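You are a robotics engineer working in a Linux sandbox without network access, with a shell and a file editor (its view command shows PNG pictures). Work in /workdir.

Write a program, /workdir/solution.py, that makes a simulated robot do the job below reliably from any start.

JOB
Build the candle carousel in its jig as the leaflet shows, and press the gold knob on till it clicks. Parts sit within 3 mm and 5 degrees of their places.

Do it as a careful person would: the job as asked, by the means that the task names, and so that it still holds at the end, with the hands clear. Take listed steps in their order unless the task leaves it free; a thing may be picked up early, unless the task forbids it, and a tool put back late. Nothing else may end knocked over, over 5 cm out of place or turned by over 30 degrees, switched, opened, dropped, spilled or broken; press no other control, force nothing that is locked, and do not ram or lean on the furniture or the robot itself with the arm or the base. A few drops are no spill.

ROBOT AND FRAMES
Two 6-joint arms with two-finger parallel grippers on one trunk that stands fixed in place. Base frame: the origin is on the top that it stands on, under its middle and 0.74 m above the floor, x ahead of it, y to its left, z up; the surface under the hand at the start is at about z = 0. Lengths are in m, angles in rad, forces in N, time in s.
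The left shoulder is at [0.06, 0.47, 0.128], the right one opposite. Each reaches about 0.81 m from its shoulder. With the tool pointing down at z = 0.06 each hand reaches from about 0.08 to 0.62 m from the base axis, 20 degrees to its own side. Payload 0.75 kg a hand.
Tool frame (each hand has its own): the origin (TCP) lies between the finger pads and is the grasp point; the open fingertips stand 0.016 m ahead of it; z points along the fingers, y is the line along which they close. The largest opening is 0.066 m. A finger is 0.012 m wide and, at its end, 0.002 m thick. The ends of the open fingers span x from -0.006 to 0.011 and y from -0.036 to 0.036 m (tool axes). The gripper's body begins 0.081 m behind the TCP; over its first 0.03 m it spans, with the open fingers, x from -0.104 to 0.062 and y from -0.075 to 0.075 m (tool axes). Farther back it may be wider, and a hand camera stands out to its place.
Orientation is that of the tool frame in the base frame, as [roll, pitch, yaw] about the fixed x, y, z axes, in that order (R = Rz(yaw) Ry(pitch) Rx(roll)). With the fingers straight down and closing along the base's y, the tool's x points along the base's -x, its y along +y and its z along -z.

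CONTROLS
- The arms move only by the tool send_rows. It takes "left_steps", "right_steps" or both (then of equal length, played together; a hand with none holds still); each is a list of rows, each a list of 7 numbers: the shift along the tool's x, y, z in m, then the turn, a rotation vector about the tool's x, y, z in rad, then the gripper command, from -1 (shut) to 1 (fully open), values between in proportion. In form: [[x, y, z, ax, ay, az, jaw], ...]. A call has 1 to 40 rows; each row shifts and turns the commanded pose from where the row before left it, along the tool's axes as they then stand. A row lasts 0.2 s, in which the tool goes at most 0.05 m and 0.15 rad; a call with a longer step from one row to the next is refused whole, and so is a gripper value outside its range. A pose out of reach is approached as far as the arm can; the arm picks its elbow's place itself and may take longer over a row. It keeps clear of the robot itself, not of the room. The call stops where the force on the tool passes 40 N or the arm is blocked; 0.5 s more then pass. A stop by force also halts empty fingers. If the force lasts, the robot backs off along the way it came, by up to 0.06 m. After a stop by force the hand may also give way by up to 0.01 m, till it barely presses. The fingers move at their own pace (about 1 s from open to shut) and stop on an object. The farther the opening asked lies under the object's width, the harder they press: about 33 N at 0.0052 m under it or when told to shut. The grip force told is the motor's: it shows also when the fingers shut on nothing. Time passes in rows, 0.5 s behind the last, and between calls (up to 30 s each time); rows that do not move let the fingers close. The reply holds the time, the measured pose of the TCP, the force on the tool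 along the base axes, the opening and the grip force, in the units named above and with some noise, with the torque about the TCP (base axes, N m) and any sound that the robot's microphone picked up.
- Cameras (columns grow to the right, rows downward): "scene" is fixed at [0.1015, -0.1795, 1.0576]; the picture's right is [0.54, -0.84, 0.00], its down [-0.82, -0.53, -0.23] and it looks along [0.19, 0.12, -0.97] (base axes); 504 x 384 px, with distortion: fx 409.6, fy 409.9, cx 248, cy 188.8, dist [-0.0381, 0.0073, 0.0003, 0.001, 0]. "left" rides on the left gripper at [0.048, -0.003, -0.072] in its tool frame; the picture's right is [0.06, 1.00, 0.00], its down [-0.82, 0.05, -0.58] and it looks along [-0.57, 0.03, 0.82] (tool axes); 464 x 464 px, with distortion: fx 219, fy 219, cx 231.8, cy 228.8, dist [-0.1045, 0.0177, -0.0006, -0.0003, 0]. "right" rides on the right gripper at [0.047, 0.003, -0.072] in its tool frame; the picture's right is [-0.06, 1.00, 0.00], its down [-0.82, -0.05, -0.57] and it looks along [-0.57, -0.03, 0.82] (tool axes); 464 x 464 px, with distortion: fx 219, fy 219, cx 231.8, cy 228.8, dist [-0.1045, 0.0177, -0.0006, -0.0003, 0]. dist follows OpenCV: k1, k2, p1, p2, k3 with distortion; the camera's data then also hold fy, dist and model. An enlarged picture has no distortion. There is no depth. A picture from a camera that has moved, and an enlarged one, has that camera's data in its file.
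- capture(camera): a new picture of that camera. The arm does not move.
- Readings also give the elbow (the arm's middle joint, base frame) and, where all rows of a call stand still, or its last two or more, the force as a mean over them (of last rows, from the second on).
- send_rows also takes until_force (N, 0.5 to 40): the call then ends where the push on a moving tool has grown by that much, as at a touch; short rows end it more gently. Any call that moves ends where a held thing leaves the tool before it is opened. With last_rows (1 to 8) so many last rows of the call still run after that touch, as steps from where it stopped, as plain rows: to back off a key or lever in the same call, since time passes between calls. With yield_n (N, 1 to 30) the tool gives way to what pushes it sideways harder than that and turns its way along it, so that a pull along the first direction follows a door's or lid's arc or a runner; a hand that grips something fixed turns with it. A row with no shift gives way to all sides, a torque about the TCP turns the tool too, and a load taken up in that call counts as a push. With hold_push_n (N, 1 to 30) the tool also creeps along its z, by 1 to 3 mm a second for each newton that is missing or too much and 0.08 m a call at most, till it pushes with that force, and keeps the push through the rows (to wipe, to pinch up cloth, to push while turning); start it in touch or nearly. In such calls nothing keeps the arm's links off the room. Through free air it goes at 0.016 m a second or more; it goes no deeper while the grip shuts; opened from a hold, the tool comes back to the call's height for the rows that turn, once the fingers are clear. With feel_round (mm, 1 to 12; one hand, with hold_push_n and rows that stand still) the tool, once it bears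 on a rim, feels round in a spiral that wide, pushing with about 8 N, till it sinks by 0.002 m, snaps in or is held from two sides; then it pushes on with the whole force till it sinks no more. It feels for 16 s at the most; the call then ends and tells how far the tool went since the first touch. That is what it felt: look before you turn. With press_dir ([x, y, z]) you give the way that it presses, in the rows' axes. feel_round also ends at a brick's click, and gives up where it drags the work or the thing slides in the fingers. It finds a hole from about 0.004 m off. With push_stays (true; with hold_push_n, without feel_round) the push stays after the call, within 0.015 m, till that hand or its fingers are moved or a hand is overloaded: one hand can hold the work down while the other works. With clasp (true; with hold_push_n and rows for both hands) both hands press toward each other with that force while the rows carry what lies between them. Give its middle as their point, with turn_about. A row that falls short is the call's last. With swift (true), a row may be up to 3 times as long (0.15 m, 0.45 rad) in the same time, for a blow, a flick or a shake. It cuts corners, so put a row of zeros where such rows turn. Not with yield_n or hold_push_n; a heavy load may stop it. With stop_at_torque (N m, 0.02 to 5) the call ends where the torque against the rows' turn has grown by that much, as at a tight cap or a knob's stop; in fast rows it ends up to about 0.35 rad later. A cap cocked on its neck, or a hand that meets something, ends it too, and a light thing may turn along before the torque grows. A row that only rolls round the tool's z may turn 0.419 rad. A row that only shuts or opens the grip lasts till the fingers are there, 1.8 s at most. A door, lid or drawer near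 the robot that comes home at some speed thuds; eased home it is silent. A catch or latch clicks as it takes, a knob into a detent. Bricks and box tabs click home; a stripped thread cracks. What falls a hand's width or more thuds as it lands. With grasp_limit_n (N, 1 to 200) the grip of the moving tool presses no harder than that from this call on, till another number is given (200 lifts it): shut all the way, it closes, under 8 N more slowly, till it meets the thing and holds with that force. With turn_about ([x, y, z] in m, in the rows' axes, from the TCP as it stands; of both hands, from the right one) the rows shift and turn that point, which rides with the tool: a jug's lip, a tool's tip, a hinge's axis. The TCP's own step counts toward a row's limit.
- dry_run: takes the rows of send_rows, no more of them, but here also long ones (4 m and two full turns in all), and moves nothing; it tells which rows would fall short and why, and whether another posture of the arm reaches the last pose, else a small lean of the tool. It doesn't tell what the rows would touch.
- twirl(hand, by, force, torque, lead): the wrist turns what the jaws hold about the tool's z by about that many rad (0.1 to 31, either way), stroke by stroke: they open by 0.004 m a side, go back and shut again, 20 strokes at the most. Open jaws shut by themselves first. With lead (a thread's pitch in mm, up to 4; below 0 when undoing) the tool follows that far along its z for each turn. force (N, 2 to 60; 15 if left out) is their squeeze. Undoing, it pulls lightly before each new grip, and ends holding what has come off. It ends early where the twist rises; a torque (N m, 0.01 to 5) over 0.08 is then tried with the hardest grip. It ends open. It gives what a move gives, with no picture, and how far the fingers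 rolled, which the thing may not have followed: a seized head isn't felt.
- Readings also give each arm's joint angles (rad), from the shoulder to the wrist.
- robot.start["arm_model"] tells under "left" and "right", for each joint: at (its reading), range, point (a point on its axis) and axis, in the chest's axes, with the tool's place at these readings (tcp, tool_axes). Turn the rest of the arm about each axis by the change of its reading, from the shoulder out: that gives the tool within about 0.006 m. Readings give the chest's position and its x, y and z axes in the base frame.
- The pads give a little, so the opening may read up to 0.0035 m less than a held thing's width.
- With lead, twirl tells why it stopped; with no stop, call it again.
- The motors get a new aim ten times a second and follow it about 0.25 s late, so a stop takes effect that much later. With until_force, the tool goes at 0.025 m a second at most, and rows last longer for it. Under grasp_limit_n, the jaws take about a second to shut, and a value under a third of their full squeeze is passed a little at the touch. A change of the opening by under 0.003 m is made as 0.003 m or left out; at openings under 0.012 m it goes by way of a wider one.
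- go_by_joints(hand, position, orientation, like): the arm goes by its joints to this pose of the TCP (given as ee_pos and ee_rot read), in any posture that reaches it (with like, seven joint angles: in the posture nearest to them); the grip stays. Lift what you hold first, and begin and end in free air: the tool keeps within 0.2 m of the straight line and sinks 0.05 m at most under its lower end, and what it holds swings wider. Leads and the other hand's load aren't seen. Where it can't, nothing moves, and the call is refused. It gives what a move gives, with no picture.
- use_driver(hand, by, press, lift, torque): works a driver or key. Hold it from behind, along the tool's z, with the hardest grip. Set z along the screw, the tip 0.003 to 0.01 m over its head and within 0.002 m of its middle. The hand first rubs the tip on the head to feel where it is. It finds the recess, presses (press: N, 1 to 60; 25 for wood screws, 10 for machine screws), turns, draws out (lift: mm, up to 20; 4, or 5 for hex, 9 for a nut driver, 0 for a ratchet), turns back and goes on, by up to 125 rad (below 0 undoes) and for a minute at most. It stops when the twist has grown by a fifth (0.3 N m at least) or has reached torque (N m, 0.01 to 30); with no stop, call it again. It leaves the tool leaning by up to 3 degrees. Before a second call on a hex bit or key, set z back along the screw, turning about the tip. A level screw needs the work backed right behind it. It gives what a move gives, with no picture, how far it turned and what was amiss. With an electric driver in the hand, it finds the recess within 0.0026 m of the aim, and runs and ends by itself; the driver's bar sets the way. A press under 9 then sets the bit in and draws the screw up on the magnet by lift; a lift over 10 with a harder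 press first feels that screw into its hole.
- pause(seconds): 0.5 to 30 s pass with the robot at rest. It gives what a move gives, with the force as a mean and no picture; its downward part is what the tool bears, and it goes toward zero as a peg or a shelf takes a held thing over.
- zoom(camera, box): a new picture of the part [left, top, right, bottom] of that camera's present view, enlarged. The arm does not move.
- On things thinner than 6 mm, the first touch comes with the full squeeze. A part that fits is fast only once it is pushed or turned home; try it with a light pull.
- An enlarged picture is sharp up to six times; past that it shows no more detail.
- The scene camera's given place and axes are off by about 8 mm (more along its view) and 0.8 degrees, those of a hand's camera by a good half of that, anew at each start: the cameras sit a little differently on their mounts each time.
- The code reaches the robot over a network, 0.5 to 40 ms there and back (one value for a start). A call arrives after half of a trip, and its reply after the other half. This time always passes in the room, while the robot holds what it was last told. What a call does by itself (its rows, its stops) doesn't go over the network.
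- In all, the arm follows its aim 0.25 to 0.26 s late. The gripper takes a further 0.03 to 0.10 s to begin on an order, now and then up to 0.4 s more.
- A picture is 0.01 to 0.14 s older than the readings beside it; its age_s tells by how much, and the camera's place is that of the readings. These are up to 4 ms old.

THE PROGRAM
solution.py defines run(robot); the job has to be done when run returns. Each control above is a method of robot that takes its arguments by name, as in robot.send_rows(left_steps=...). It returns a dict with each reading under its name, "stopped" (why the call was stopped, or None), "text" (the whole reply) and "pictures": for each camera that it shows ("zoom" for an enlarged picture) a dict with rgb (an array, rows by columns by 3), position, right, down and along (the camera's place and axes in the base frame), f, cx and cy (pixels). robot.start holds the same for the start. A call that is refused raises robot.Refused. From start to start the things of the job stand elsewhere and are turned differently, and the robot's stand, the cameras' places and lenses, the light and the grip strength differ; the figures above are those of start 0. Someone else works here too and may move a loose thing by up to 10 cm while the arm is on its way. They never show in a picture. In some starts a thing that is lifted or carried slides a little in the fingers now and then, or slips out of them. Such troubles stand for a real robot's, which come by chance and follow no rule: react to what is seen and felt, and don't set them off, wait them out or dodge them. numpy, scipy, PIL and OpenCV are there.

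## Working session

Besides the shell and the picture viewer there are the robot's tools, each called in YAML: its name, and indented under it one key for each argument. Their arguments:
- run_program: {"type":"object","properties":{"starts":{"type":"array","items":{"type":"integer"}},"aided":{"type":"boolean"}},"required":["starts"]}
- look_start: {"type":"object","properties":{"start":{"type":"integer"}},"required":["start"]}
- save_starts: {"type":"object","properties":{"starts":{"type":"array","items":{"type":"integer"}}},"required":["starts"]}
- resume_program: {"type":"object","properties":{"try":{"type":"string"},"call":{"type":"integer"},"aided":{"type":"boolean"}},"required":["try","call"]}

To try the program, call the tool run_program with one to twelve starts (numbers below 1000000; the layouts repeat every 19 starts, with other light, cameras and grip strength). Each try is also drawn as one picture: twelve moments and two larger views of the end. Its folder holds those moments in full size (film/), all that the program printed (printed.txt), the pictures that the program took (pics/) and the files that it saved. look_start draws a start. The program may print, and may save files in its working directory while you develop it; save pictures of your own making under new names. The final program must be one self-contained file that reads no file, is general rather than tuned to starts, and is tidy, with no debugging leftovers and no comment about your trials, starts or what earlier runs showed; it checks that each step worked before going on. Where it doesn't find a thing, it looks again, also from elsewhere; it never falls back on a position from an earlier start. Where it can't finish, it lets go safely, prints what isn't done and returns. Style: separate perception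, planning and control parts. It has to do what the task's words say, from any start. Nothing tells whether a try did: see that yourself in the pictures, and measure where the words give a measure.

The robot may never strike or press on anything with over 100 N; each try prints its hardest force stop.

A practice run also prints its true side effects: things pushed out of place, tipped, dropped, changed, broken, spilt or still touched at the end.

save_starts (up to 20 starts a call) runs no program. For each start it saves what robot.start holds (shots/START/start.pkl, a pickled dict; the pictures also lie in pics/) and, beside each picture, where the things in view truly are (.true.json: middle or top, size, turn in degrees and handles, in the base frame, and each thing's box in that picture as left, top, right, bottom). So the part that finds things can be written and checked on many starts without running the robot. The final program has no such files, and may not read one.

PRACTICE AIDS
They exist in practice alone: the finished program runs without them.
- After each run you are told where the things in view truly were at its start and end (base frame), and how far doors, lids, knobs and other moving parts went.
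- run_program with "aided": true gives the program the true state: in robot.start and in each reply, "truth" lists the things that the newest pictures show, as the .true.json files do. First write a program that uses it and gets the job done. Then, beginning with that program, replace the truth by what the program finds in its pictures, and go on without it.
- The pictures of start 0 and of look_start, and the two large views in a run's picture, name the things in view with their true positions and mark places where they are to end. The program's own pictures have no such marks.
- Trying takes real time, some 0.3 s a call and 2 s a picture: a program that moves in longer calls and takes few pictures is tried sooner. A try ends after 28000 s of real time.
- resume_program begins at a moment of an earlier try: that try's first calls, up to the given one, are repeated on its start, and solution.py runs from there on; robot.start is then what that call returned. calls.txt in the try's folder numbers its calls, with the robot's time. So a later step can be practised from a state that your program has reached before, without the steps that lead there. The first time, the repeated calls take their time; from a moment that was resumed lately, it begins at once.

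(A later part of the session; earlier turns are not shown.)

```bash
cd /workdir && cat src/e_arm.py src/f_plan.py src/f_seats.py
```

```text
# ======================================================================================
# Planning: the arms
# ======================================================================================

SHOULDERS = {"left": np.array([0.06, 0.47, 0.128]), "right": np.array([0.06, -0.47, 0.128])}
UPPER_ARM, ELBOW_KINK = np.hypot(0.3, 0.05955), np.arctan2(0.3, 0.05955)
FOREARM, WRIST_TO_TCP = 0.3, 0.1997
TOOL_AXES = np.array([[0.0, 0, 1], [0, 1, 0], [-1, 0, 0]])
# Well inside the joints' ranges, and away from the stretched elbow and the straight wrist.
LOWEST = np.array([-2.0, -1.45, 0.38, -2.4, 0.3, -2.75])
HIGHEST = np.array([2.0, 1.1, 2.75, 2.4, 2.02, 2.75])


def frames(rot, pos):
    out = np.zeros(rot.shape[:-2] + (4, 4))
    out[..., :3, :3], out[..., :3, 3], out[..., 3, 3] = rot, pos, 1
    return out


def slack(joints):
    """How far the nearest joint is from the end of its working range; negative beyond it."""
    return np.minimum(joints - LOWEST, HIGHEST - joints).min(-1)


def tool_at(place, heading, tilt):
    """Tool poses whose fingers lean from straight down by the tilt, toward the heading."""
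    return frames(about(2, heading) @ about(1, np.pi / 2 - np.asarray(tilt)) @ TOOL_AXES, place)


def weight_torques(joints):
    """Roughly what the arm's own weight asks of each joint, in N m."""
    _, shoulder, elbow, roll, pitch, _ = np.moveaxis(np.asarray(joints), -1, 0)
    slope = np.pi / 2 - shoulder - elbow
    level, steep = np.cos(slope), np.sin(slope)
    at_elbow = 2.9 * level + 0.53 * (level * np.cos(pitch) + steep * np.cos(roll) * np.sin(pitch))
    return np.stack([0 * slope, at_elbow + 5.5 * np.cos(ELBOW_KINK - shoulder), at_elbow,
                     -0.53 * level * np.sin(roll) * np.sin(pitch),
                     0.53 * (level * np.cos(roll) * np.cos(pitch) + steep * np.sin(pitch)), 0 * slope], -1)


class Arm:
    """How one arm stands, given the readings of its joints. The errors are the joints' offsets
    and the shift and turn of the arm on its stand and of the camera on its mount."""

    DOUBT = np.r_[np.array([1.5, 1, 1, 3, 2.5, 3]) * DEG, doubt((4, 4, 1.5), (0.5, 0.5, 0.1)), doubt((4, 4, 8), 0.5)]

    def __init__(self, side, given_mount=None):
        self.side, self.given_mount = side, frame() if given_mount is None else given_mount
        self.assume(np.zeros(18))

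    def assume(self, errors):
        self.errors, self.offsets = errors, errors[:6]
        self.root = nudged(frame(pos=SHOULDERS[self.side]), errors[6:12])
        self.mount = self.given_mount @ nudged(frame(), errors[12:])

    def links(self, joints):
        """The frames of forearm and tool, for one set of joint angles or many."""
        q = np.moveaxis(joints + self.offsets, -1, 0)
        waist = about(2, q[0])
        elbow = UPPER_ARM * (waist @ about(1, q[1] - ELBOW_KINK))[..., 0]
        fore = waist @ about(1, q[1] + q[2] - np.pi / 2)
        tool = fore @ about(0, q[3]) @ about(1, q[4]) @ about(0, q[5]) @ TOOL_AXES
        tcp = elbow + FOREARM * fore[..., 0] + WRIST_TO_TCP * tool[..., 2]
        return self.root @ frames(fore, elbow), self.root @ frames(tool, tcp)

    def tool(self, joints):
        return self.links(joints)[1]

    def lens(self, joints):
        return self.tool(joints) @ self.mount

    def joints(self, tool):
        """Joint angles for tool poses; the elbow is left stretched where one is out of reach."""
        tool = inverse(self.root) @ tool
        wrist = tool[..., :3, 3] - WRIST_TO_TCP * tool[..., :3, 2]
        out, up, span = norm(wrist[..., :2]), wrist[..., 2], norm(wrist)
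        waist = np.arctan2(wrist[..., 1], wrist[..., 0])
        rise = np.arctan2(up, out) + np.arccos(np.clip((UPPER_ARM ** 2 + span ** 2 - FOREARM ** 2)
                                                       / (2 * UPPER_ARM * span), -1, 1))
        slope = np.arctan2(up - UPPER_ARM * np.sin(rise), out - UPPER_ARM * np.cos(rise))
        rest = about(1, slope) @ about(2, -waist) @ tool[..., :3, :3] @ TOOL_AXES.T
        return np.stack([waist, ELBOW_KINK - rise, np.pi / 2 - slope - ELBOW_KINK + rise,
                         np.arctan2(rest[..., 1, 0], -rest[..., 2, 0]), np.arccos(np.clip(rest[..., 0, 0], -1, 1)),
                         np.arctan2(rest[..., 0, 1], rest[..., 0, 2])], -1) - self.offsets

    def slopes(self, joints, point):
        """How a point that rides with the tool moves for a radian of each joint (3 by 6)."""
        local = np.r_[apply(inverse(self.tool(joints)), point), 1]
        return ((self.tool(joints + 1e-5 * np.eye(6)) @ local)[:, :3] - point).T / 1e-5

    def straight(self, start, goal, step):
        """Joint angles along the straight line between two tool poses."""
        twist = twist_between(start, goal)
        count = int(max(norm(twist[:3]), 0.2 * norm(twist[3:])) / step) + 1
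        return self.joints(np.array([nudged(start, twist * k / count) for k in range(1, count + 1)]))

    def parked(self):
        outward = -np.sign(SHOULDERS[self.side][1]) * 8 * DEG
        return self.joints(tool_at(SHOULDERS[self.side] + about(2, outward) @ (0.27, 0, 0.17), outward, 15 * DEG))


class Calibration:
    """Finds the arms' errors and the place of the base from what the hand cameras saw."""

    def __init__(self, arms):
        self.arms = arms
        self.place, self.settled = np.zeros(3), None
        self.base_sights = {side: [] for side in arms}
        self.finger_sights = {side: [] for side in arms}

    @property
    def base(self):
        return standing(self.place[0], self.place[1], 0.0, self.place[2])

    @staticmethod
    def sight(lens, other, least):
        """A fitted lens as seen from another frame, with a matrix that weighs departures from it."""
        axes = np.kron(np.eye(2), other[:3, :3])
        spread = axes.T @ lens.spread @ axes + np.diag(least ** 2)
        return inverse(other) @ lens.pose, np.linalg.inv(np.linalg.cholesky(spread))

    def saw_base(self, side, read, lens, base):
        self.base_sights[side].append((read, *self.sight(lens, base, doubt(0.3, 0.07))))

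    def saw_fingers(self, side, lens, tool):
        self.finger_sights[side].append(self.sight(lens, tool, doubt(0.2, 0.08)))

    def misfit(self, values):
        self.place = values[:3]
        rows = [] if self.settled is None else [(self.place - self.settled) * 1e6]
        for (side, arm), errors in zip(self.arms.items(), values[3:].reshape(len(self.arms), -1)):
            arm.assume(errors)
            rows.append(errors / arm.DOUBT)
            if self.base_sights[side]:
                read, seen, weights = map(np.array, zip(*self.base_sights[side]))
                twists = twist_between(seen, inverse(self.base) @ arm.lens(read))
                rows.append(np.einsum("nij,nj->ni", weights, twists).ravel())
            rows += [weights @ twist_between(seen, arm.mount) for seen, weights in self.finger_sights[side]]
        return np.concatenate(rows)

    def solve(self):
        values = np.concatenate([self.place] + [arm.errors for arm in self.arms.values()])
        for _ in range(4):
            misfit = self.misfit(values)
            slopes = np.array([self.misfit(values + step) - misfit for step in 1e-6 * np.eye(len(values))]).T / 1e-6
            trust = 1 / np.sqrt(1 + np.abs(misfit) / 3)
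            step = np.linalg.lstsq(slopes * trust[:, None], -misfit * trust, rcond=None)[0]
            values = values + step
            if np.abs(step).max() < 5e-4:
                break
        return self.misfit(values)
# ======================================================================================
# Planning: clearances, paths and viewpoints
# ======================================================================================

LEVERS = np.array([0.55, 0.55, 0.45, 0.2, 0.25, 0.12])    # metres that the hand goes for a radian
TRAVEL_MARGINS = np.array([0.02, 0.085])                  # from known things, and above the table
FAR = 0.06                                                # larger gaps aren't told apart
DICE = np.random.default_rng(0)


def depth_outside(planes, points):
    """For points (..., 3), about how far they are from the nearest of the blocks."""
    flat = np.pad(points.reshape(-1, 3), ((0, 0), (0, 1)), constant_values=1).astype(np.float32)
    heights = planes.transpose(1, 0, 2).reshape(-1, 4).astype(np.float32) @ flat.T
    return heights.reshape(6, len(planes), -1).max(0).min(0).reshape(points.shape[:-1])


def gaps(bulk, poses, fixed):
    """For each pose of a bulk made of blocks: its gap to the fixed bulk, and to the table."""
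    points = bulk.balls[:, :3] @ np.swapaxes(poses[:, :3, :3], 1, 2) + poses[:, None, :3, 3]
    low, high = points.min((0, 1)) - FAR, points.max((0, 1)) + FAR
    gap = np.full(len(poses), FAR)
    balls = fixed.balls[((fixed.balls[:, :3] > low) & (fixed.balls[:, :3] < high)).all(1)]
    if len(balls):
        local = (balls[:, :3] - poses[:, None, :3, 3]) @ poses[:, :3, :3]
        gap = np.minimum(gap, (depth_outside(bulk.planes, local) - balls[:, 3]).min(1))
    nearest = np.where(fixed.planes[..., :3] > 0, low, high)
    planes = fixed.planes[((fixed.planes[..., :3] * nearest).sum(-1) + fixed.planes[..., 3] < 0).all(1)]
    if len(planes):
        gap = np.minimum(gap, depth_outside(planes, points).min(1))
    return np.c_[gap, points[..., 2].min(1)]


def clear_stretch(start, end, clear):
    """Postures in small steps from the start toward the end, as far as they are clear; and
    whether that is all the way."""
    steps = np.linspace(start, end, int(norm((end - start) * LEVERS) / 0.007) + 2)[1:]
    for first in range(0, len(steps), 16):
        good = clear(steps[first:first + 16])
        if not good.all():
            return steps[:first + good.argmin()], False
    return steps, True


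def join(ends, targets, clear):
    """Grows a tree from each end, in turn toward a target and toward the other tree, till they
    meet. Gives the postures from the first end to the second, or None."""
    ways = [[[end]] for end in ends]

    def grow(tree, target):
        way = tree[norm((np.array([way[-1] for way in tree]) - target) * LEVERS).argmin()]
        steps, whole = clear_stretch(way[-1], target, clear)
        for step in [*steps[1:-1:3], *steps[-1:]] if whole else steps[1:-1:3]:
            way = way + [step]
            tree.append(way)
        return way, whole

    for count, target in enumerate(targets):
        own = grow(ways[count % 2], target)[0]
        other, met = grow(ways[1 - count % 2], own[-1])
        if met:
            return (own + other[-2::-1])[::-1 if count % 2 else 1]
    return None


def corners_of(way, clear):
    """Cuts a way short wherever that is clear."""
    corners, here = [way[0]], 0
    while here < len(way) - 1:
        ahead = np.unique(np.linspace(here + 1, len(way) - 1, 14).astype(int))[::-1]
        here = next((k for k in ahead[:-1] if clear_stretch(way[here], way[k], clear)[1]), here + 1)
        corners.append(way[here])
    return corners


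class Room:
    """Tells how clear one arm, with its hand and what that holds, is of everything else."""

    def __init__(self, arm, hand, things):
        self.arm, self.hand, self.things = arm, hand, things
        self.with_turret = Bulk.of([(things, frame()), (TURRET, arm.root)])

    def gaps(self, joints):
        out = []
        for start in range(0, len(joints), 24):
            fore, tool = self.arm.links(joints[start:start + 24])
            out.append(np.minimum(gaps(self.hand, tool, self.with_turret), gaps(FOREARM_BULK, fore, self.things)))
        return np.vstack(out + [np.zeros((0, 2))])

    def route(self, start, goal):
        """Corners of a clear path in joint space, or None. The margins grow from what the two
        ends have to the full travelling margins; more slowly, if there is no other way."""
        ends = np.array([start, goal])
        end_gaps = self.gaps(ends) - 2 * MM
        for share, count in ((1, 150), (0.6, 250), (0.3, 500)):
            least = np.minimum(end_gaps, np.maximum(share * end_gaps, 3 * MM))

            def clear(joints):
                away = norm((joints[:, None] - ends) * LEVERS)[..., None]
                needed = np.minimum((least + away * share * (0.1, 0.35)).min(1), TRAVEL_MARGINS)
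                return (self.gaps(joints) >= needed).all(1)

            way = join(ends, [goal, *self.detours(start, goal, count)], clear)
            if way is not None:
                return np.array(corners_of(way, clear))
        return None

    def detours(self, start, goal, count):
        """Random postures above, behind and beside the direct way and its two ends."""
        share = np.clip(DICE.uniform(-0.5, 1.5, (count, 1)), 0, 1)
        tools = self.arm.tool(start + share * (goal - start))
        inward = unit((self.arm.root[:3, 3] - tools[:, :3, 3]) * (1, 1, 0))
        shift = DICE.uniform(0, 0.25, share.shape) * UP + DICE.uniform(-0.03, 0.2, share.shape) * inward
        size = DICE.uniform(0.2, 1, share.shape)
        tools[:, :3, 3] += shift * size
        joints = self.arm.joints(tools) + DICE.normal(0, 1, (count, 6)) * size * (0.2, 0.05, 0.05, 0.1, 0.15, 0.2)
        return np.clip(joints, LOWEST, HIGHEST)


def viewpoints(arm, target, distances, slopes, count=1500):
    """Random reachable postures whose camera sees the target, clear of the fingers, from
    within the given ranges of distance and of the angle at which it looks down."""
    bearing, slope = DICE.uniform(-np.pi, np.pi, count), DICE.uniform(*slopes, count) * DEG
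    sight = np.c_[np.cos(slope) * np.cos(bearing), np.cos(slope) * np.sin(bearing), -np.sin(slope)]
    eyes = target - sight * DICE.uniform(*distances, (count, 1))
    tools = tool_at(eyes, bearing + DICE.uniform(-20, 20, count) * DEG, DICE.uniform(62, 85, count) * DEG - slope)
    tools[:, :3, 3] -= tools[:, :3, :3] @ arm.mount[:3, 3]
    joints = arm.joints(tools)
    return joints[slack(joints) > 0.05]


# ======================================================================================
# Planning: grips and seats
# ======================================================================================

HEADINGS = np.arange(0, 360, 7.5) * DEG
APPROACH = 45 * MM       # the hand comes and goes by this much along its fingers
HOVER = 22 * MM          # a part waits this high over its seat's mouth
ENTRY_SLACK = 9 * MM     # room beside each finger on the way in
EXIT_SLACK = 4 * MM      # and on the way out
LEAST_GAP = 3.5 * MM

Move = collections.namedtuple("Move", "hand part tool seat")


class Seat:
    """Where a part belongs: on its carrier, or midway between two. On its way down it passes
    gates, each given as its height over the seat and the play there (mm); the first is the mouth."""

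    def __init__(self, carriers, place, gates):
        self.carriers, self.place, self.gates = carriers, np.array(place) * MM, np.array(gates) * MM
        self.mouth = self.gates[0, 0]

    @property
    def pose(self):
        points = [apply(carrier.pose, self.place) for carrier in self.carriers]
        if len(points) == 1:
            return frame(self.carriers[0].pose[:3, :3], points[0])
        span = points[1] - points[0]
        return standing(*np.mean(points, 0), np.arctan2(span[1], span[0]))

    def pose_for(self, kind, pose, height=0.0):
        """The nearest to a part's pose that is upright at this height over the seat."""
        seat = self.pose
        if kind is BAR:
            rot = seat[:3, :3] @ about(2, np.pi * (seat[:3, 0] @ pose[:3, 0] < 0))
        else:
            rot = swing(pose[:3, 2], seat[:3, 2]) @ pose[:3, :3]
        return frame(rot, apply(seat, height * UP))

    def offset(self, part):
        """How far the part's foot is beside where it belongs, and how high above it."""
        wanted = self.pose_for(part.kind, part.pose)
        local = apply(inverse(wanted) @ part.pose, part.kind.feet) - part.kind.feet
        return norm(local[:, :2]).max(), local[:, 2].max()

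    def holds(self, part):
        beside, above = self.offset(part)
        return beside < 2.5 * MM and abs(above) < 2 * MM and lean_of(inverse(self.pose) @ part.pose) < 3.5 * DEG


class Spot(Seat):
    """A free place on the table, where a part can be set down for a new grip."""

    def __init__(self, pose):
        super().__init__([Body([], pose)], (0, 0, 0), [(0, 4)])


def leaflet_steps(bench):
    """Each step as a kind of part and its seats, made once the steps before it are done."""
    base = bench.base
    yield TURNTABLE, [Seat([base], (0, 0, WASHER_TOP), [(PIN_TOP - WASHER_TOP, 1.0)])]
    turntable, = bench.seated(TURNTABLE)
    yield SNOWMAN, [Seat([turntable], (*at, DISC_TOP), [(RING_RIM - DISC_TOP, 0.5)]) for at in RING_PLACES]
    yield CANDLE, [Seat([base], (*at, CUP_FLOOR), [(CUP_RIM - CUP_FLOOR, 0.4)]) for at in CUP_PLACES]
    yield PILLAR, [Seat([base], (*at, BASE_TOP - PILLAR_FOOT), [(PILLAR_FOOT, 0.5)]) for at in PILLAR_PLACES]
    above_pillars = WASHER_TOP - (BASE_TOP - PILLAR_FOOT + PILLAR_HEAD)
    yield BAR, [Seat(bench.seated(PILLAR), (0, 0, PILLAR_HEAD),
                     [(above_pillars + SPINDLE_TOP, 1.5), (above_pillars + SHAFT_TOP, 0.7), (PILLAR_TOP - PILLAR_HEAD, 0.8)])]
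    yield FAN, [Seat([turntable], (0, 0, SHAFT_TOP), [(SPINDLE_TOP - SHAFT_TOP, 0.8)])]
    yield KNOB, [Seat([turntable], (0, 0, SHAFT_TOP + HUB_TOP), [(SPINDLE_TOP - SHAFT_TOP - HUB_TOP, 0.8)])]


def backed(tools, distance):
    return tools @ frame(pos=(0, 0, -distance))


def raised(tools, height):
    return frame(pos=(0, 0, height)) @ tools


def grips_on(kind):
    """Tool poses in the frame of a part that they grip, each with how much it is liked."""
    shifts = (0, -25 * MM, 25 * MM) if kind is BAR else (0,)
    return [(tool_at((shift, 0, kind.grip), 0.0, tilt) @ frame(pos=-PAD), -0.3 * rank - 20 * abs(shift))
            for rank, tilt in enumerate(kind.tilts) for shift in shifts]


def turns_of(kind):
    """The turns about its axis under which a part is gripped and seated alike."""
    return frames(about(2, np.array([0, np.pi]) if kind is BAR else HEADINGS), 0)


def lift_of(kind):
    """How high a part is lifted straight up: clear of a rack, a seat or low neighbours."""
    return 30 * MM if kind in (PILLAR, TURNTABLE) else 45 * MM


class Planner:
    """Chooses which hand takes which part to which seat, and with what grip."""

    def __init__(self, bench, least_gap=LEAST_GAP):
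        self.bench, self.least_gap = bench, least_gap
        self.whim = 0.0    # how much chance has a say; raised when a plan has failed

    def room(self, hand, kind, beside, without=()):
        bulk = hand_bulk(round(min(kind.width + 2 * beside, FULL_OPENING) / MM))
        return self.bench.room(hand, bulk, without, other_arm=False)

    def easiest(self, room, stages):
        """The merit and the first stage of the alternative that does best at its worst stage
        (tool poses by stage and alternative). Room to spare and an easy posture count."""
        joints = room.arm.joints(np.array(stages))
        spare = slack(joints).min(0)
        gap = np.where(spare > 0, FAR, -1.0)
        for stage in joints:
            able = gap > self.least_gap
            beside, below = room.gaps(stage[able]).T
            gap[able] = np.minimum(gap[able], np.where(below > MM, beside, 0))
        merit = (np.minimum(gap, 0.016) / 0.008 + np.minimum(spare, 0.25) / 0.2 - 0.4 * np.abs(joints[0, :, 3])
                 - 0.1 * np.abs(joints[0, :, 5]) + DICE.normal(0, self.whim, len(gap)))
        merit[gap <= self.least_gap] = -np.inf
        return merit.max(), stages[0][merit.argmax()]

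    def picking(self, room, part, grip):
        tools = part.pose @ turns_of(part.kind) @ grip
        return self.easiest(room, [tools, backed(tools, APPROACH), raised(tools, 70 * MM), raised(tools, 35 * MM),
                                   backed(tools, APPROACH / 2), raised(backed(tools, APPROACH), 25 * MM)])

    def placing(self, room, kind, seat, grip):
        tools = seat.pose @ turns_of(kind) @ grip
        return self.easiest(room, [tools, raised(tools, seat.mouth / 2), raised(tools, seat.mouth + HOVER),
                                   backed(tools, APPROACH / 2), backed(tools, APPROACH)])

    def ways_to_pick(self, parts, keys):
        """For each key (hand, number of the grip) that works: its merit, part and tool pose."""
        kind, ways = parts[0].kind, {}
        for hand, part in itertools.product(self.bench.hands, parts):
            room = self.room(hand, kind, ENTRY_SLACK, [part])
            for number, (grip, liking) in enumerate(grips_on(kind)):
                if (hand, number) in keys:
                    merit, tool = self.picking(room, part, grip)
                    if merit + liking > ways.get((hand, number), [-np.inf])[0]:
                        ways[hand, number] = merit + liking, part, tool
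        return ways

    def ways_to_place(self, kind, seats, keys):
        """For each key that works: its merit and seat."""
        ways = {}
        for hand in self.bench.hands:
            room = self.room(hand, kind, EXIT_SLACK)
            for seat, (number, (grip, _)) in itertools.product(seats, enumerate(grips_on(kind))):
                if (hand, number) in keys:
                    merit = self.placing(room, kind, seat, grip)[0]
                    if merit > ways.get((hand, number), [-np.inf])[0]:
                        ways[hand, number] = merit, seat
        return ways

    def keys(self, kind):
        return list(itertools.product(self.bench.hands, range(len(grips_on(kind)))))

    def move(self, parts, seats):
        """The next move: straight to a seat, or else to a spot from where a seat can be reached."""
        kind = parts[0].kind
        picks, placings = self.ways_to_pick(parts, self.keys(kind)), self.ways_to_place(kind, seats, self.keys(kind))
        move = self.best(picks, placings) or self.relay(kind, picks, placings, self)
        if not move:
            raise Trouble(f"no hand can take a {kind.name} to its place")
        return move

    @staticmethod
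    def best(picks, placings):
        both = [key for key in picks if key in placings]
        if not both:
            return None
        key = max(both, key=lambda key: picks[key][0] + placings[key][0])
        return Move(key[0], *picks[key][1:], placings[key][1])

    def relay(self, kind, picks, placings, later):
        """A move to the spot that best suits both the first grip and the second, which the
        later planner judges; or None."""
        found = []
        for spot in later.bench.free_spots(kind)[:100] if picks and placings else ():
            onward = later.ways_to_pick([Part(kind, spot.pose)], placings)
            down = self.ways_to_place(kind, [spot], picks) if onward else None
            if down:
                found.append((min(max(way[0] for way in ways.values()) for ways in (onward, down)), down))
            if len(found) >= 6:
                break
        return self.best(picks, max(found, key=lambda pair: pair[0])[1]) if found else None

    def move_aside(self, kind):
        """If the carousel, as it grows, would hem this kind's part in: a move to a better spot."""
        future = copy.copy(self.bench)
        future.things = list(self.bench.things)
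        for earlier, seats in leaflet_steps(future):
            if earlier is kind:
                break
            future.things += [Part(earlier, seat.pose, seat) for seat in seats]
        later, parts, keys = Planner(future, 15 * MM), self.bench.loose(kind), self.keys(kind)
        if not parts or later.ways_to_pick(parts, keys):
            return None
        return self.relay(kind, self.ways_to_pick(parts, keys), Planner(future).ways_to_place(kind, seats, keys), later)
```

```bash
cd /workdir && cat src/g_hand.py src/h_bench.py
```

```text
# ======================================================================================
# Control
# ======================================================================================

FULL_OPENING = 66 * MM
COMPLIANCE = np.array([3, 2.85, 3.2, 6, 7, 7]) * 1e-3    # of the joints, in rad for a N m


class Trouble(Exception):
    """A step didn't go as meant."""


def pose_in(reply, side):
    return frame(Rotation.from_euler("xyz", reply[side + "_ee_rot"]).as_matrix(), reply[side + "_ee_pos"])


def lens_in(picture):
    axes = np.c_[picture["right"], picture["down"], picture["along"]]
    return frame(Rotation.from_matrix(axes).as_matrix(), picture["position"])


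class Link:
    """The robot, with its latest readings."""

    def __init__(self, robot):
        self.robot, self.reply = robot, robot.start

    def call(self, name, **arguments):
        try:
            reply = getattr(self.robot, name)(**arguments)
        except self.robot.Refused as refusal:
            raise Trouble(f"{name} was refused: {refusal}") from refusal
        if "left_ee_pos" in reply:
            self.reply = reply
        return reply

    def picture(self, camera, box=None):
        reply = self.call("capture", camera=camera) if box is None else self.call("zoom", camera=camera, box=box)
        return next(iter(reply["pictures"].values()))


class Hand:
    """Moves one arm by its joint angles. A joint hangs off its command by its load and trails
    it by its friction; both are allowed for, and what is left over is learnt on the way."""

    def __init__(self, link, side):
        self.link, self.side = link, side
        self.as_read = Arm(side)
        self.arm = Arm(side, inverse(pose_in(link.reply, side)) @ lens_in(link.reply["pictures"][side]))
        self.aim, self.aim_known = pose_in(link.reply, side), False
        self.asked_opening = FULL_OPENING
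        self.learnt = np.zeros((2, 6))
        self.held, self.in_hand = None, None
        self.heard = ""

    @property
    def joints(self):
        return self.as_read.joints(pose_in(self.link.reply, self.side))

    @property
    def command(self):
        return self.as_read.joints(self.aim)

    @property
    def tool(self):
        return self.arm.tool(self.joints)

    @property
    def opening(self):
        return self.link.reply[self.side + "_grip_width"]

    def play(self, joints, way):
        """By how much the joints' readings lie above their commands when they go that way (+1, -1, 0)."""
        torque = weight_torques(joints)
        friction = np.array([3.3, 3.5, 8.5, 3.5, 4, 3]) + np.abs(torque) * (0, 1.7, 0, 0, 0, 0)
        usual = torque * COMPLIANCE - way * friction * 1e-3
        return usual + self.learnt[0] + way * self.learnt[1]

    def send(self, commands, **options):
        """Plays commanded joint angles, one set a row. The robot takes rows to 0.1 mm and
        1 mrad, so each row makes up for what the one before lost."""
        rows = []
        for pose in self.as_read.tool(np.array(commands)):
            step = inverse(self.aim) @ pose
            shift, spin = step[:3, 3].round(4), turn_vector(step[:3, :3]).round(3)
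            self.aim = self.aim @ frame(turn(spin), shift)
            rows.append(np.r_[shift, spin, 2 * self.asked_opening / FULL_OPENING - 1].tolist())
        for start in range(0, len(rows), 40):
            reply = self.link.call("send_rows", **{self.side + "_steps": rows[start:start + 40]}, **options)
            self.heard += reply["text"]
            if reply["stopped"]:
                self.aim, self.aim_known = self.as_read.tool(self.joints - self.play(self.joints, 0)), False
                raise Trouble(f"the {self.side} arm was stopped: {reply['stopped']}")

    def follow(self, path, learn=False):
        """Goes through joint angles, one set a row."""
        path = np.vstack([self.joints, path])
        ways = np.clip(np.diff(path, axis=0) / 0.0003, -1, 1)
        self.send(path[1:] - self.play(path[1:], ways))
        if learn:
            sure = (np.abs(ways[-1]) == 1) & (ways[-1] * (path[-1] - path[max(-4, -len(path))]) > 0.006)
            self.learnt += 0.15 * sure * np.clip(self.joints - path[-1], -0.008, 0.008) * (np.ones(6), ways[-1])

    def travel(self, corners):
        """Goes along a path in joint space, slowing down at each corner."""
        path = []
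        for start, end in zip(corners, corners[1:]):
            tools = self.arm.tool(np.linspace(start, end, 21))
            twists = twist_between(tools[:-1], tools[1:])
            count = int(20 * max(norm(twists[:, :3]).max() / 0.028, norm(twists[:, 3:]).max() / 0.095)) + 3
            pace = np.minimum(np.minimum(np.arange(count) + 0.7, np.arange(count)[::-1] + 0.4), 1.8)
            path += list(start + np.outer(pace.cumsum() / pace.sum(), end - start))
        self.follow(path, learn=True)

    def line(self, goal, step=0.01, learn=False):
        path = self.arm.straight(self.tool, goal, step)
        if slack(path).min() < -0.12:
            raise Trouble(f"the {self.side} arm doesn't reach")
        self.follow(path, learn)

    def relax(self):
        """Takes the load off the joints, so that friction alone holds them where they are."""
        self.send([self.joints - self.play(self.joints, 0)])

    def jump(self, joints):
        """Goes by the robot's own joint motion, which also makes the commanded pose known."""
        pose = self.as_read.tool(joints - self.play(joints, 0))
        place, angles = pose[:3, 3].round(4), Rotation.from_matrix(pose[:3, :3]).as_euler("xyz").round(3)
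        self.link.call("go_by_joints", hand=self.side, position=place.tolist(), orientation=angles.tolist())
        self.aim, self.aim_known = frame(Rotation.from_euler("xyz", angles).as_matrix(), place), True

    def grip(self, opening):
        self.asked_opening = np.clip(opening, 0, FULL_OPENING)
        self.send([self.command])

    def view(self, lens, around=None, radius=None):
        """A picture; if a place is given, an enlarged one that shows the radius around it."""
        box = None
        if around is not None:
            wide = View(self.link.robot.start["pictures"][self.side], lens)
            middle, depth = wide.project(around)
            half = np.clip(radius / max(depth, 0.02) * wide.focal[0], wide.size[0] / 12 + 1, wide.size[0] / 2 - 1)
            middle = np.clip(middle, half, wide.size - half)
            box = [int(value) for value in np.r_[middle - half, middle + half]]
        return View(self.link.picture(self.side, box), lens, [self.fingers()])

    def lens(self):
        return Body([], self.arm.lens(self.joints))

    def fingers(self):
        return Body(fingers(round(self.opening / MM * 4) / 4), self.tool)

    def bodies(self):
        """What the arm hides from other cameras."""
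        fore, tool = self.arm.links(self.joints)
        return [self.fingers(), Body(PALM, tool), Body([FOREARM_BLOCK], fore)]

    def bulk(self, opening=None):
        """The hand with what it holds, in the tool frame."""
        pieces = [(hand_bulk(round((opening or self.opening) / MM)), np.eye(4))]
        return Bulk.of(pieces + ([(self.held.kind.load, self.in_hand)] if self.held else []))


class Approach:
    """Brings a tool to goals along one direction. After the same run-up every joint trails its
    command alike, so what one run missed by is made up for in the next."""

    def __init__(self, hand, goal, run_up):
        self.hand, self.along, end = hand, unit(run_up), hand.arm.joints(goal)
        back = hand.arm.joints(shifted(goal, run_up)) - end
        self.way = np.where(back > 0, -1, 1)
        self.back = -self.way * np.maximum(np.abs(back), 0.005)
        self.trail, self.runs, self.push = hand.play(end, self.way), 0, 0

    def run(self, goal):
        """Goes to the start of the run-up, and from there to the goal."""
        hand, end = self.hand, self.hand.arm.joints(goal)
        lead = hand.arm.straight(hand.tool, hand.arm.tool(end + self.back), 8 * MM)
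        lead -= self.trail + hand.play(end, -self.way) - hand.play(end, self.way)
        hand.send([*lead, lead[-1], *(end + np.outer(np.linspace(1, 0, 6), self.back) - self.trail)])
        self.runs, self.push = self.runs + 1, 0
        self.trail += (hand.joints - hand.command - self.trail) * max(1 / self.runs, 0.5)

    def go_on(self, goal, step=2.5 * MM, push=0):
        """Goes farther the same way, and then pushes on with about that many newtons."""
        hand = self.hand
        commands = hand.arm.straight(hand.tool, goal, step) - self.trail
        strain = COMPLIANCE * (-self.along @ hand.arm.slopes(hand.joints, apply(hand.tool, PAD)))
        pushes = np.linspace(self.push, push, int(abs(push - self.push) / 2) + 2)[1:] if push or self.push else []
        hand.send([*(commands + self.push * strain), *(commands[-1] + np.outer(pushes, strain))])
        self.push = push

    def miss(self, goal, points):
        """How far, across the approach, points of the tool frame are from where the goal has them."""
        return norm(np.cross(apply(self.hand.tool, points) - apply(goal, points), self.along)).max()

    def settle(self, goal, points, tolerance, tries=6):
        for _ in range(tries):
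            self.run(goal)
            print("   run", (apply(self.hand.tool, points) - apply(goal, points)).mean(0) / MM, twist_between(goal, self.hand.tool)[3:] / DEG)
            if self.miss(goal, points) < tolerance:
                break
# ======================================================================================
# The bench: what stands where, and how the hands get about and look at it
# ======================================================================================

UNSEEN = Bulk([box((0, 800), (-700, 700), (0, 195), "table")], pitch=0.05)    # until the table is surveyed
LENS_DOUBT = doubt(1.2, 0.3)
MIDDLE = np.array([0.33, 0.0, 0.0])


class Bench:
    def __init__(self, robot):
        self.link = Link(robot)
        self.hands = [Hand(self.link, side) for side in SHOULDERS]
        self.calibration = Calibration({hand.side: hand.arm for hand in self.hands})
        self.base, self.things, self.surveyed = None, [], False

    def other(self, hand):
        return self.hands[hand is self.hands[0]]

    def all(self, kind):
        return [thing for thing in self.things if thing.kind is kind]

    def seated(self, kind):
        return [part for part in self.all(kind) if part.seat]

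    def loose(self, kind):
        return [part for part in self.all(kind) if not part.seat]

    def reseat(self):
        """Lets the snowmen follow the turntable, which spins freely."""
        for part in self.seated(SNOWMAN):
            part.pose = part.seat.pose_for(SNOWMAN, part.pose)

    def room(self, hand, bulk=None, without=(), other_arm=True):
        """The room for one hand, among all things but those left out."""
        other = self.other(hand)
        pieces = [(POLE, frame()), (TURRET, other.arm.root)]
        pieces += [(thing.kind.bulk, thing.pose) for thing in self.things if thing not in (*without, hand.held)]
        if not self.surveyed:
            pieces.append((UNSEEN, frame()))
        if other_arm:
            fore, tool = other.arm.links(other.joints)
            pieces += [(other.bulk(), tool), (FOREARM_BULK, fore)]
        return Room(hand.arm, bulk or hand.bulk(), Bulk.of(pieces))

    def go(self, hand, joints, other_stays=False):
        """Takes a hand to a posture by a clear path; the other hand makes way if it has to."""
        if norm((joints - hand.joints) * LEVERS) < 0.01:
            return
        room, other = self.room(hand), self.other(hand)
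        alone = self.room(hand, other_arm=False).gaps(joints[None])[0, 0]
        corners = room.route(hand.joints, joints) if room.gaps(joints[None])[0, 0] >= min(alone, 0.03) else None
        if corners is None and not other_stays and norm((other.joints - other.arm.parked()) * LEVERS) > 0.03:
            self.park(other)
            corners = self.room(hand).route(hand.joints, joints)
        if corners is None:
            raise Trouble(f"no clear way for the {hand.side} arm")
        hand.travel(corners)

    def park(self, hand):
        corners = self.room(hand).route(hand.joints, hand.arm.parked())
        if corners is None:
            raise Trouble(f"no clear way back for the {hand.side} arm")
        hand.travel(corners)

    def view(self, hand, lens, around=None, radius=None):
        view = hand.view(lens, around, radius)
        view.riders += self.other(hand).bodies()
        return view

    def viewpoints(self, hand, target, distances, slopes, merit, gap=0.025):
        """Clear postures for a look at the target, those with the most merit first."""
        joints = viewpoints(hand.arm, target, distances, slopes)
        found = self.room(hand, other_arm=self.other(hand).held is not None).gaps(joints)
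        joints = joints[(found[:, 0] > gap) & (found[:, 1] > 0.06)]
        return joints[np.argsort(-merit(joints))] if len(joints) else joints

    def visibility(self, points, eyes, scene):
        """For each eye, the share of the points that no body of the scene hides."""
        return np.mean([cast(scene, point, unit(eyes - point))[0] > norm(eyes - point) for point in points], 0)

    def free_spots(self, kind):
        """Bare places on the table with room for a part, those between the two arms first."""
        places = np.c_[DICE.uniform(0.14, 0.52, 600), DICE.uniform(-0.4, 0.4, 600), np.zeros(600)]
        poses = frames(about(2, DICE.uniform(0, np.pi, 600)), places)
        outline = kind.load if kind is BAR else Bulk(disc(kind.radius / MM, 0, kind.height / MM))
        fixed = self.room(self.hands[0], other_arm=False).with_turret
        poses = poses[gaps(outline, poses, fixed)[:, 0] > 0.025]
        poses = np.array([pose for pose in poses if self.bare(apply(pose, outline.balls[:, :3]))]).reshape(-1, 4, 4)
        return [Spot(pose) for pose in poses[np.argsort(norm(poses[:, :3, 3] - (0.25, 0, 0)))]]

    def bare(self, points):
        return True

    def wake(self):
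        """Lifts the hands from wherever they stand and parks them."""
        for hand in self.hands:
            inward = unit((SHOULDERS[hand.side] - hand.tool[:3, 3]) * (1, 1, 0))
            hand.send(hand.arm.straight(hand.tool, shifted(hand.tool, 0.07 * (UP + inward)), 0.02))
            hand.jump(hand.arm.parked())

    def meet_base(self, hand):
        """Looks for the base with a hand whose errors aren't known yet."""
        aims = [MIDDLE + (0, y, 0) for y in (0, -0.25, 0.25)] + [MIDDLE - (0.15, 0, 0)] * 2
        if self.base:
            aims.insert(0, self.base.point(0))
        for aim in aims:
            for _ in range(3):
                self.go(hand, self.fresh_viewpoint(hand, aim, (0.33, 0.45), (45, 75)))
                view = self.view(hand, hand.lens())
                aim = green_patch(view)
                if aim is None:
                    break
                base, lens = fit_base(view, aim)
                if base.support > 0.55:
                    if self.base is None:
                        self.base = Part(BASE, base.pose)
                        self.things.append(self.base)
                        self.calibration.place = np.r_[base.pose[:2, 3], yaw_of(base.pose)]
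                    if abs(wrap(yaw_of(base.pose) - yaw_of(self.base.pose))) > np.pi / 2:
                        base.pose = base.pose @ standing(0, 0, 0, np.pi)
                    return self.learn(hand, lens, base)
        raise Trouble("the base wasn't found")

    def fresh_viewpoint(self, hand, target, distances, slopes):
        """A viewpoint near the target, in a posture unlike those that the base was seen from."""
        known = np.array([sight[0] for sight in self.calibration.base_sights[hand.side]] + [hand.joints])

        def merit(joints):
            novelty = norm((joints[:, None] - known) * (1, 1, 1, 0.8, 1, 0.5)).min(1)
            return np.minimum(novelty, 0.9) - 3 * norm(hand.arm.tool(joints)[:, :3, 3] - target)

        for more in (0, 0.15, 0.3):
            for joints in self.viewpoints(hand, target, (distances[0], distances[1] + more),
                                          (slopes[0] - 60 * more, slopes[1]), merit):
                return joints
        raise Trouble(f"the {hand.side} hand finds no viewpoint")

    def learn(self, hand, lens, base):
        self.calibration.saw_base(hand.side, hand.joints, lens, base.pose)
        self.calibration.solve()
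        self.base.pose = self.calibration.base

    def study_fingers(self, hand, wide):
        """Finds how the camera sits on the hand from where it shows the fingertips."""
        grip, lens = hand.fingers(), hand.lens()
        wide.lens = lens
        doubts = {lens: doubt(6, 0.6)}
        fit([wide], [grip], doubts, (24, 18, 12, 8, 5), [grip])
        close = hand.view(lens, apply(grip.pose, (0, 0, 0.008)), hand.opening / 2 + 0.02)
        close.riders = []
        fit([wide, close], [grip], doubts, (6, 4, 3, 2), [grip])
        if grip.support > 0.55:
            self.calibration.saw_fingers(hand.side, lens, grip.pose)

    def calibrate(self):
        """Has each hand look at the base, and at its own fingers, in several postures."""
        for hand in self.hands:
            self.meet_base(hand)
            for opening in (0.066, 0.02, 0.04, 0.02, 0.066, 0.04, 0.066, 0.066, 0.066, 0.066):
                hand.asked_opening = opening
                self.go(hand, self.fresh_viewpoint(hand, self.base.point(0), (0.28, 0.42), (35, 88)))
                lens = hand.lens()
                views = [self.view(hand, lens)]
                fit(views, self.things, {lens: doubt(8, 2)}, (16, 10, 6, 4), [self.base])
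                views.append(self.view(hand, lens, self.base.point(0.02), 0.125))
                fit(views, self.things, {lens: doubt(8, 2)}, (5, 3, 2, 2), [self.base])
                if self.base.support > 0.55:
                    self.learn(hand, lens, self.base)
                if len(self.calibration.finger_sights[hand.side]) < 3:
                    views[0].riders = []
                    self.study_fingers(hand, views[0])
                if len(self.calibration.base_sights[hand.side]) >= 7:
                    break
            self.park(hand)
        self.calibration.solve()
        self.calibration.settled = self.calibration.place.copy()
        self.base.pose = self.calibration.base
```

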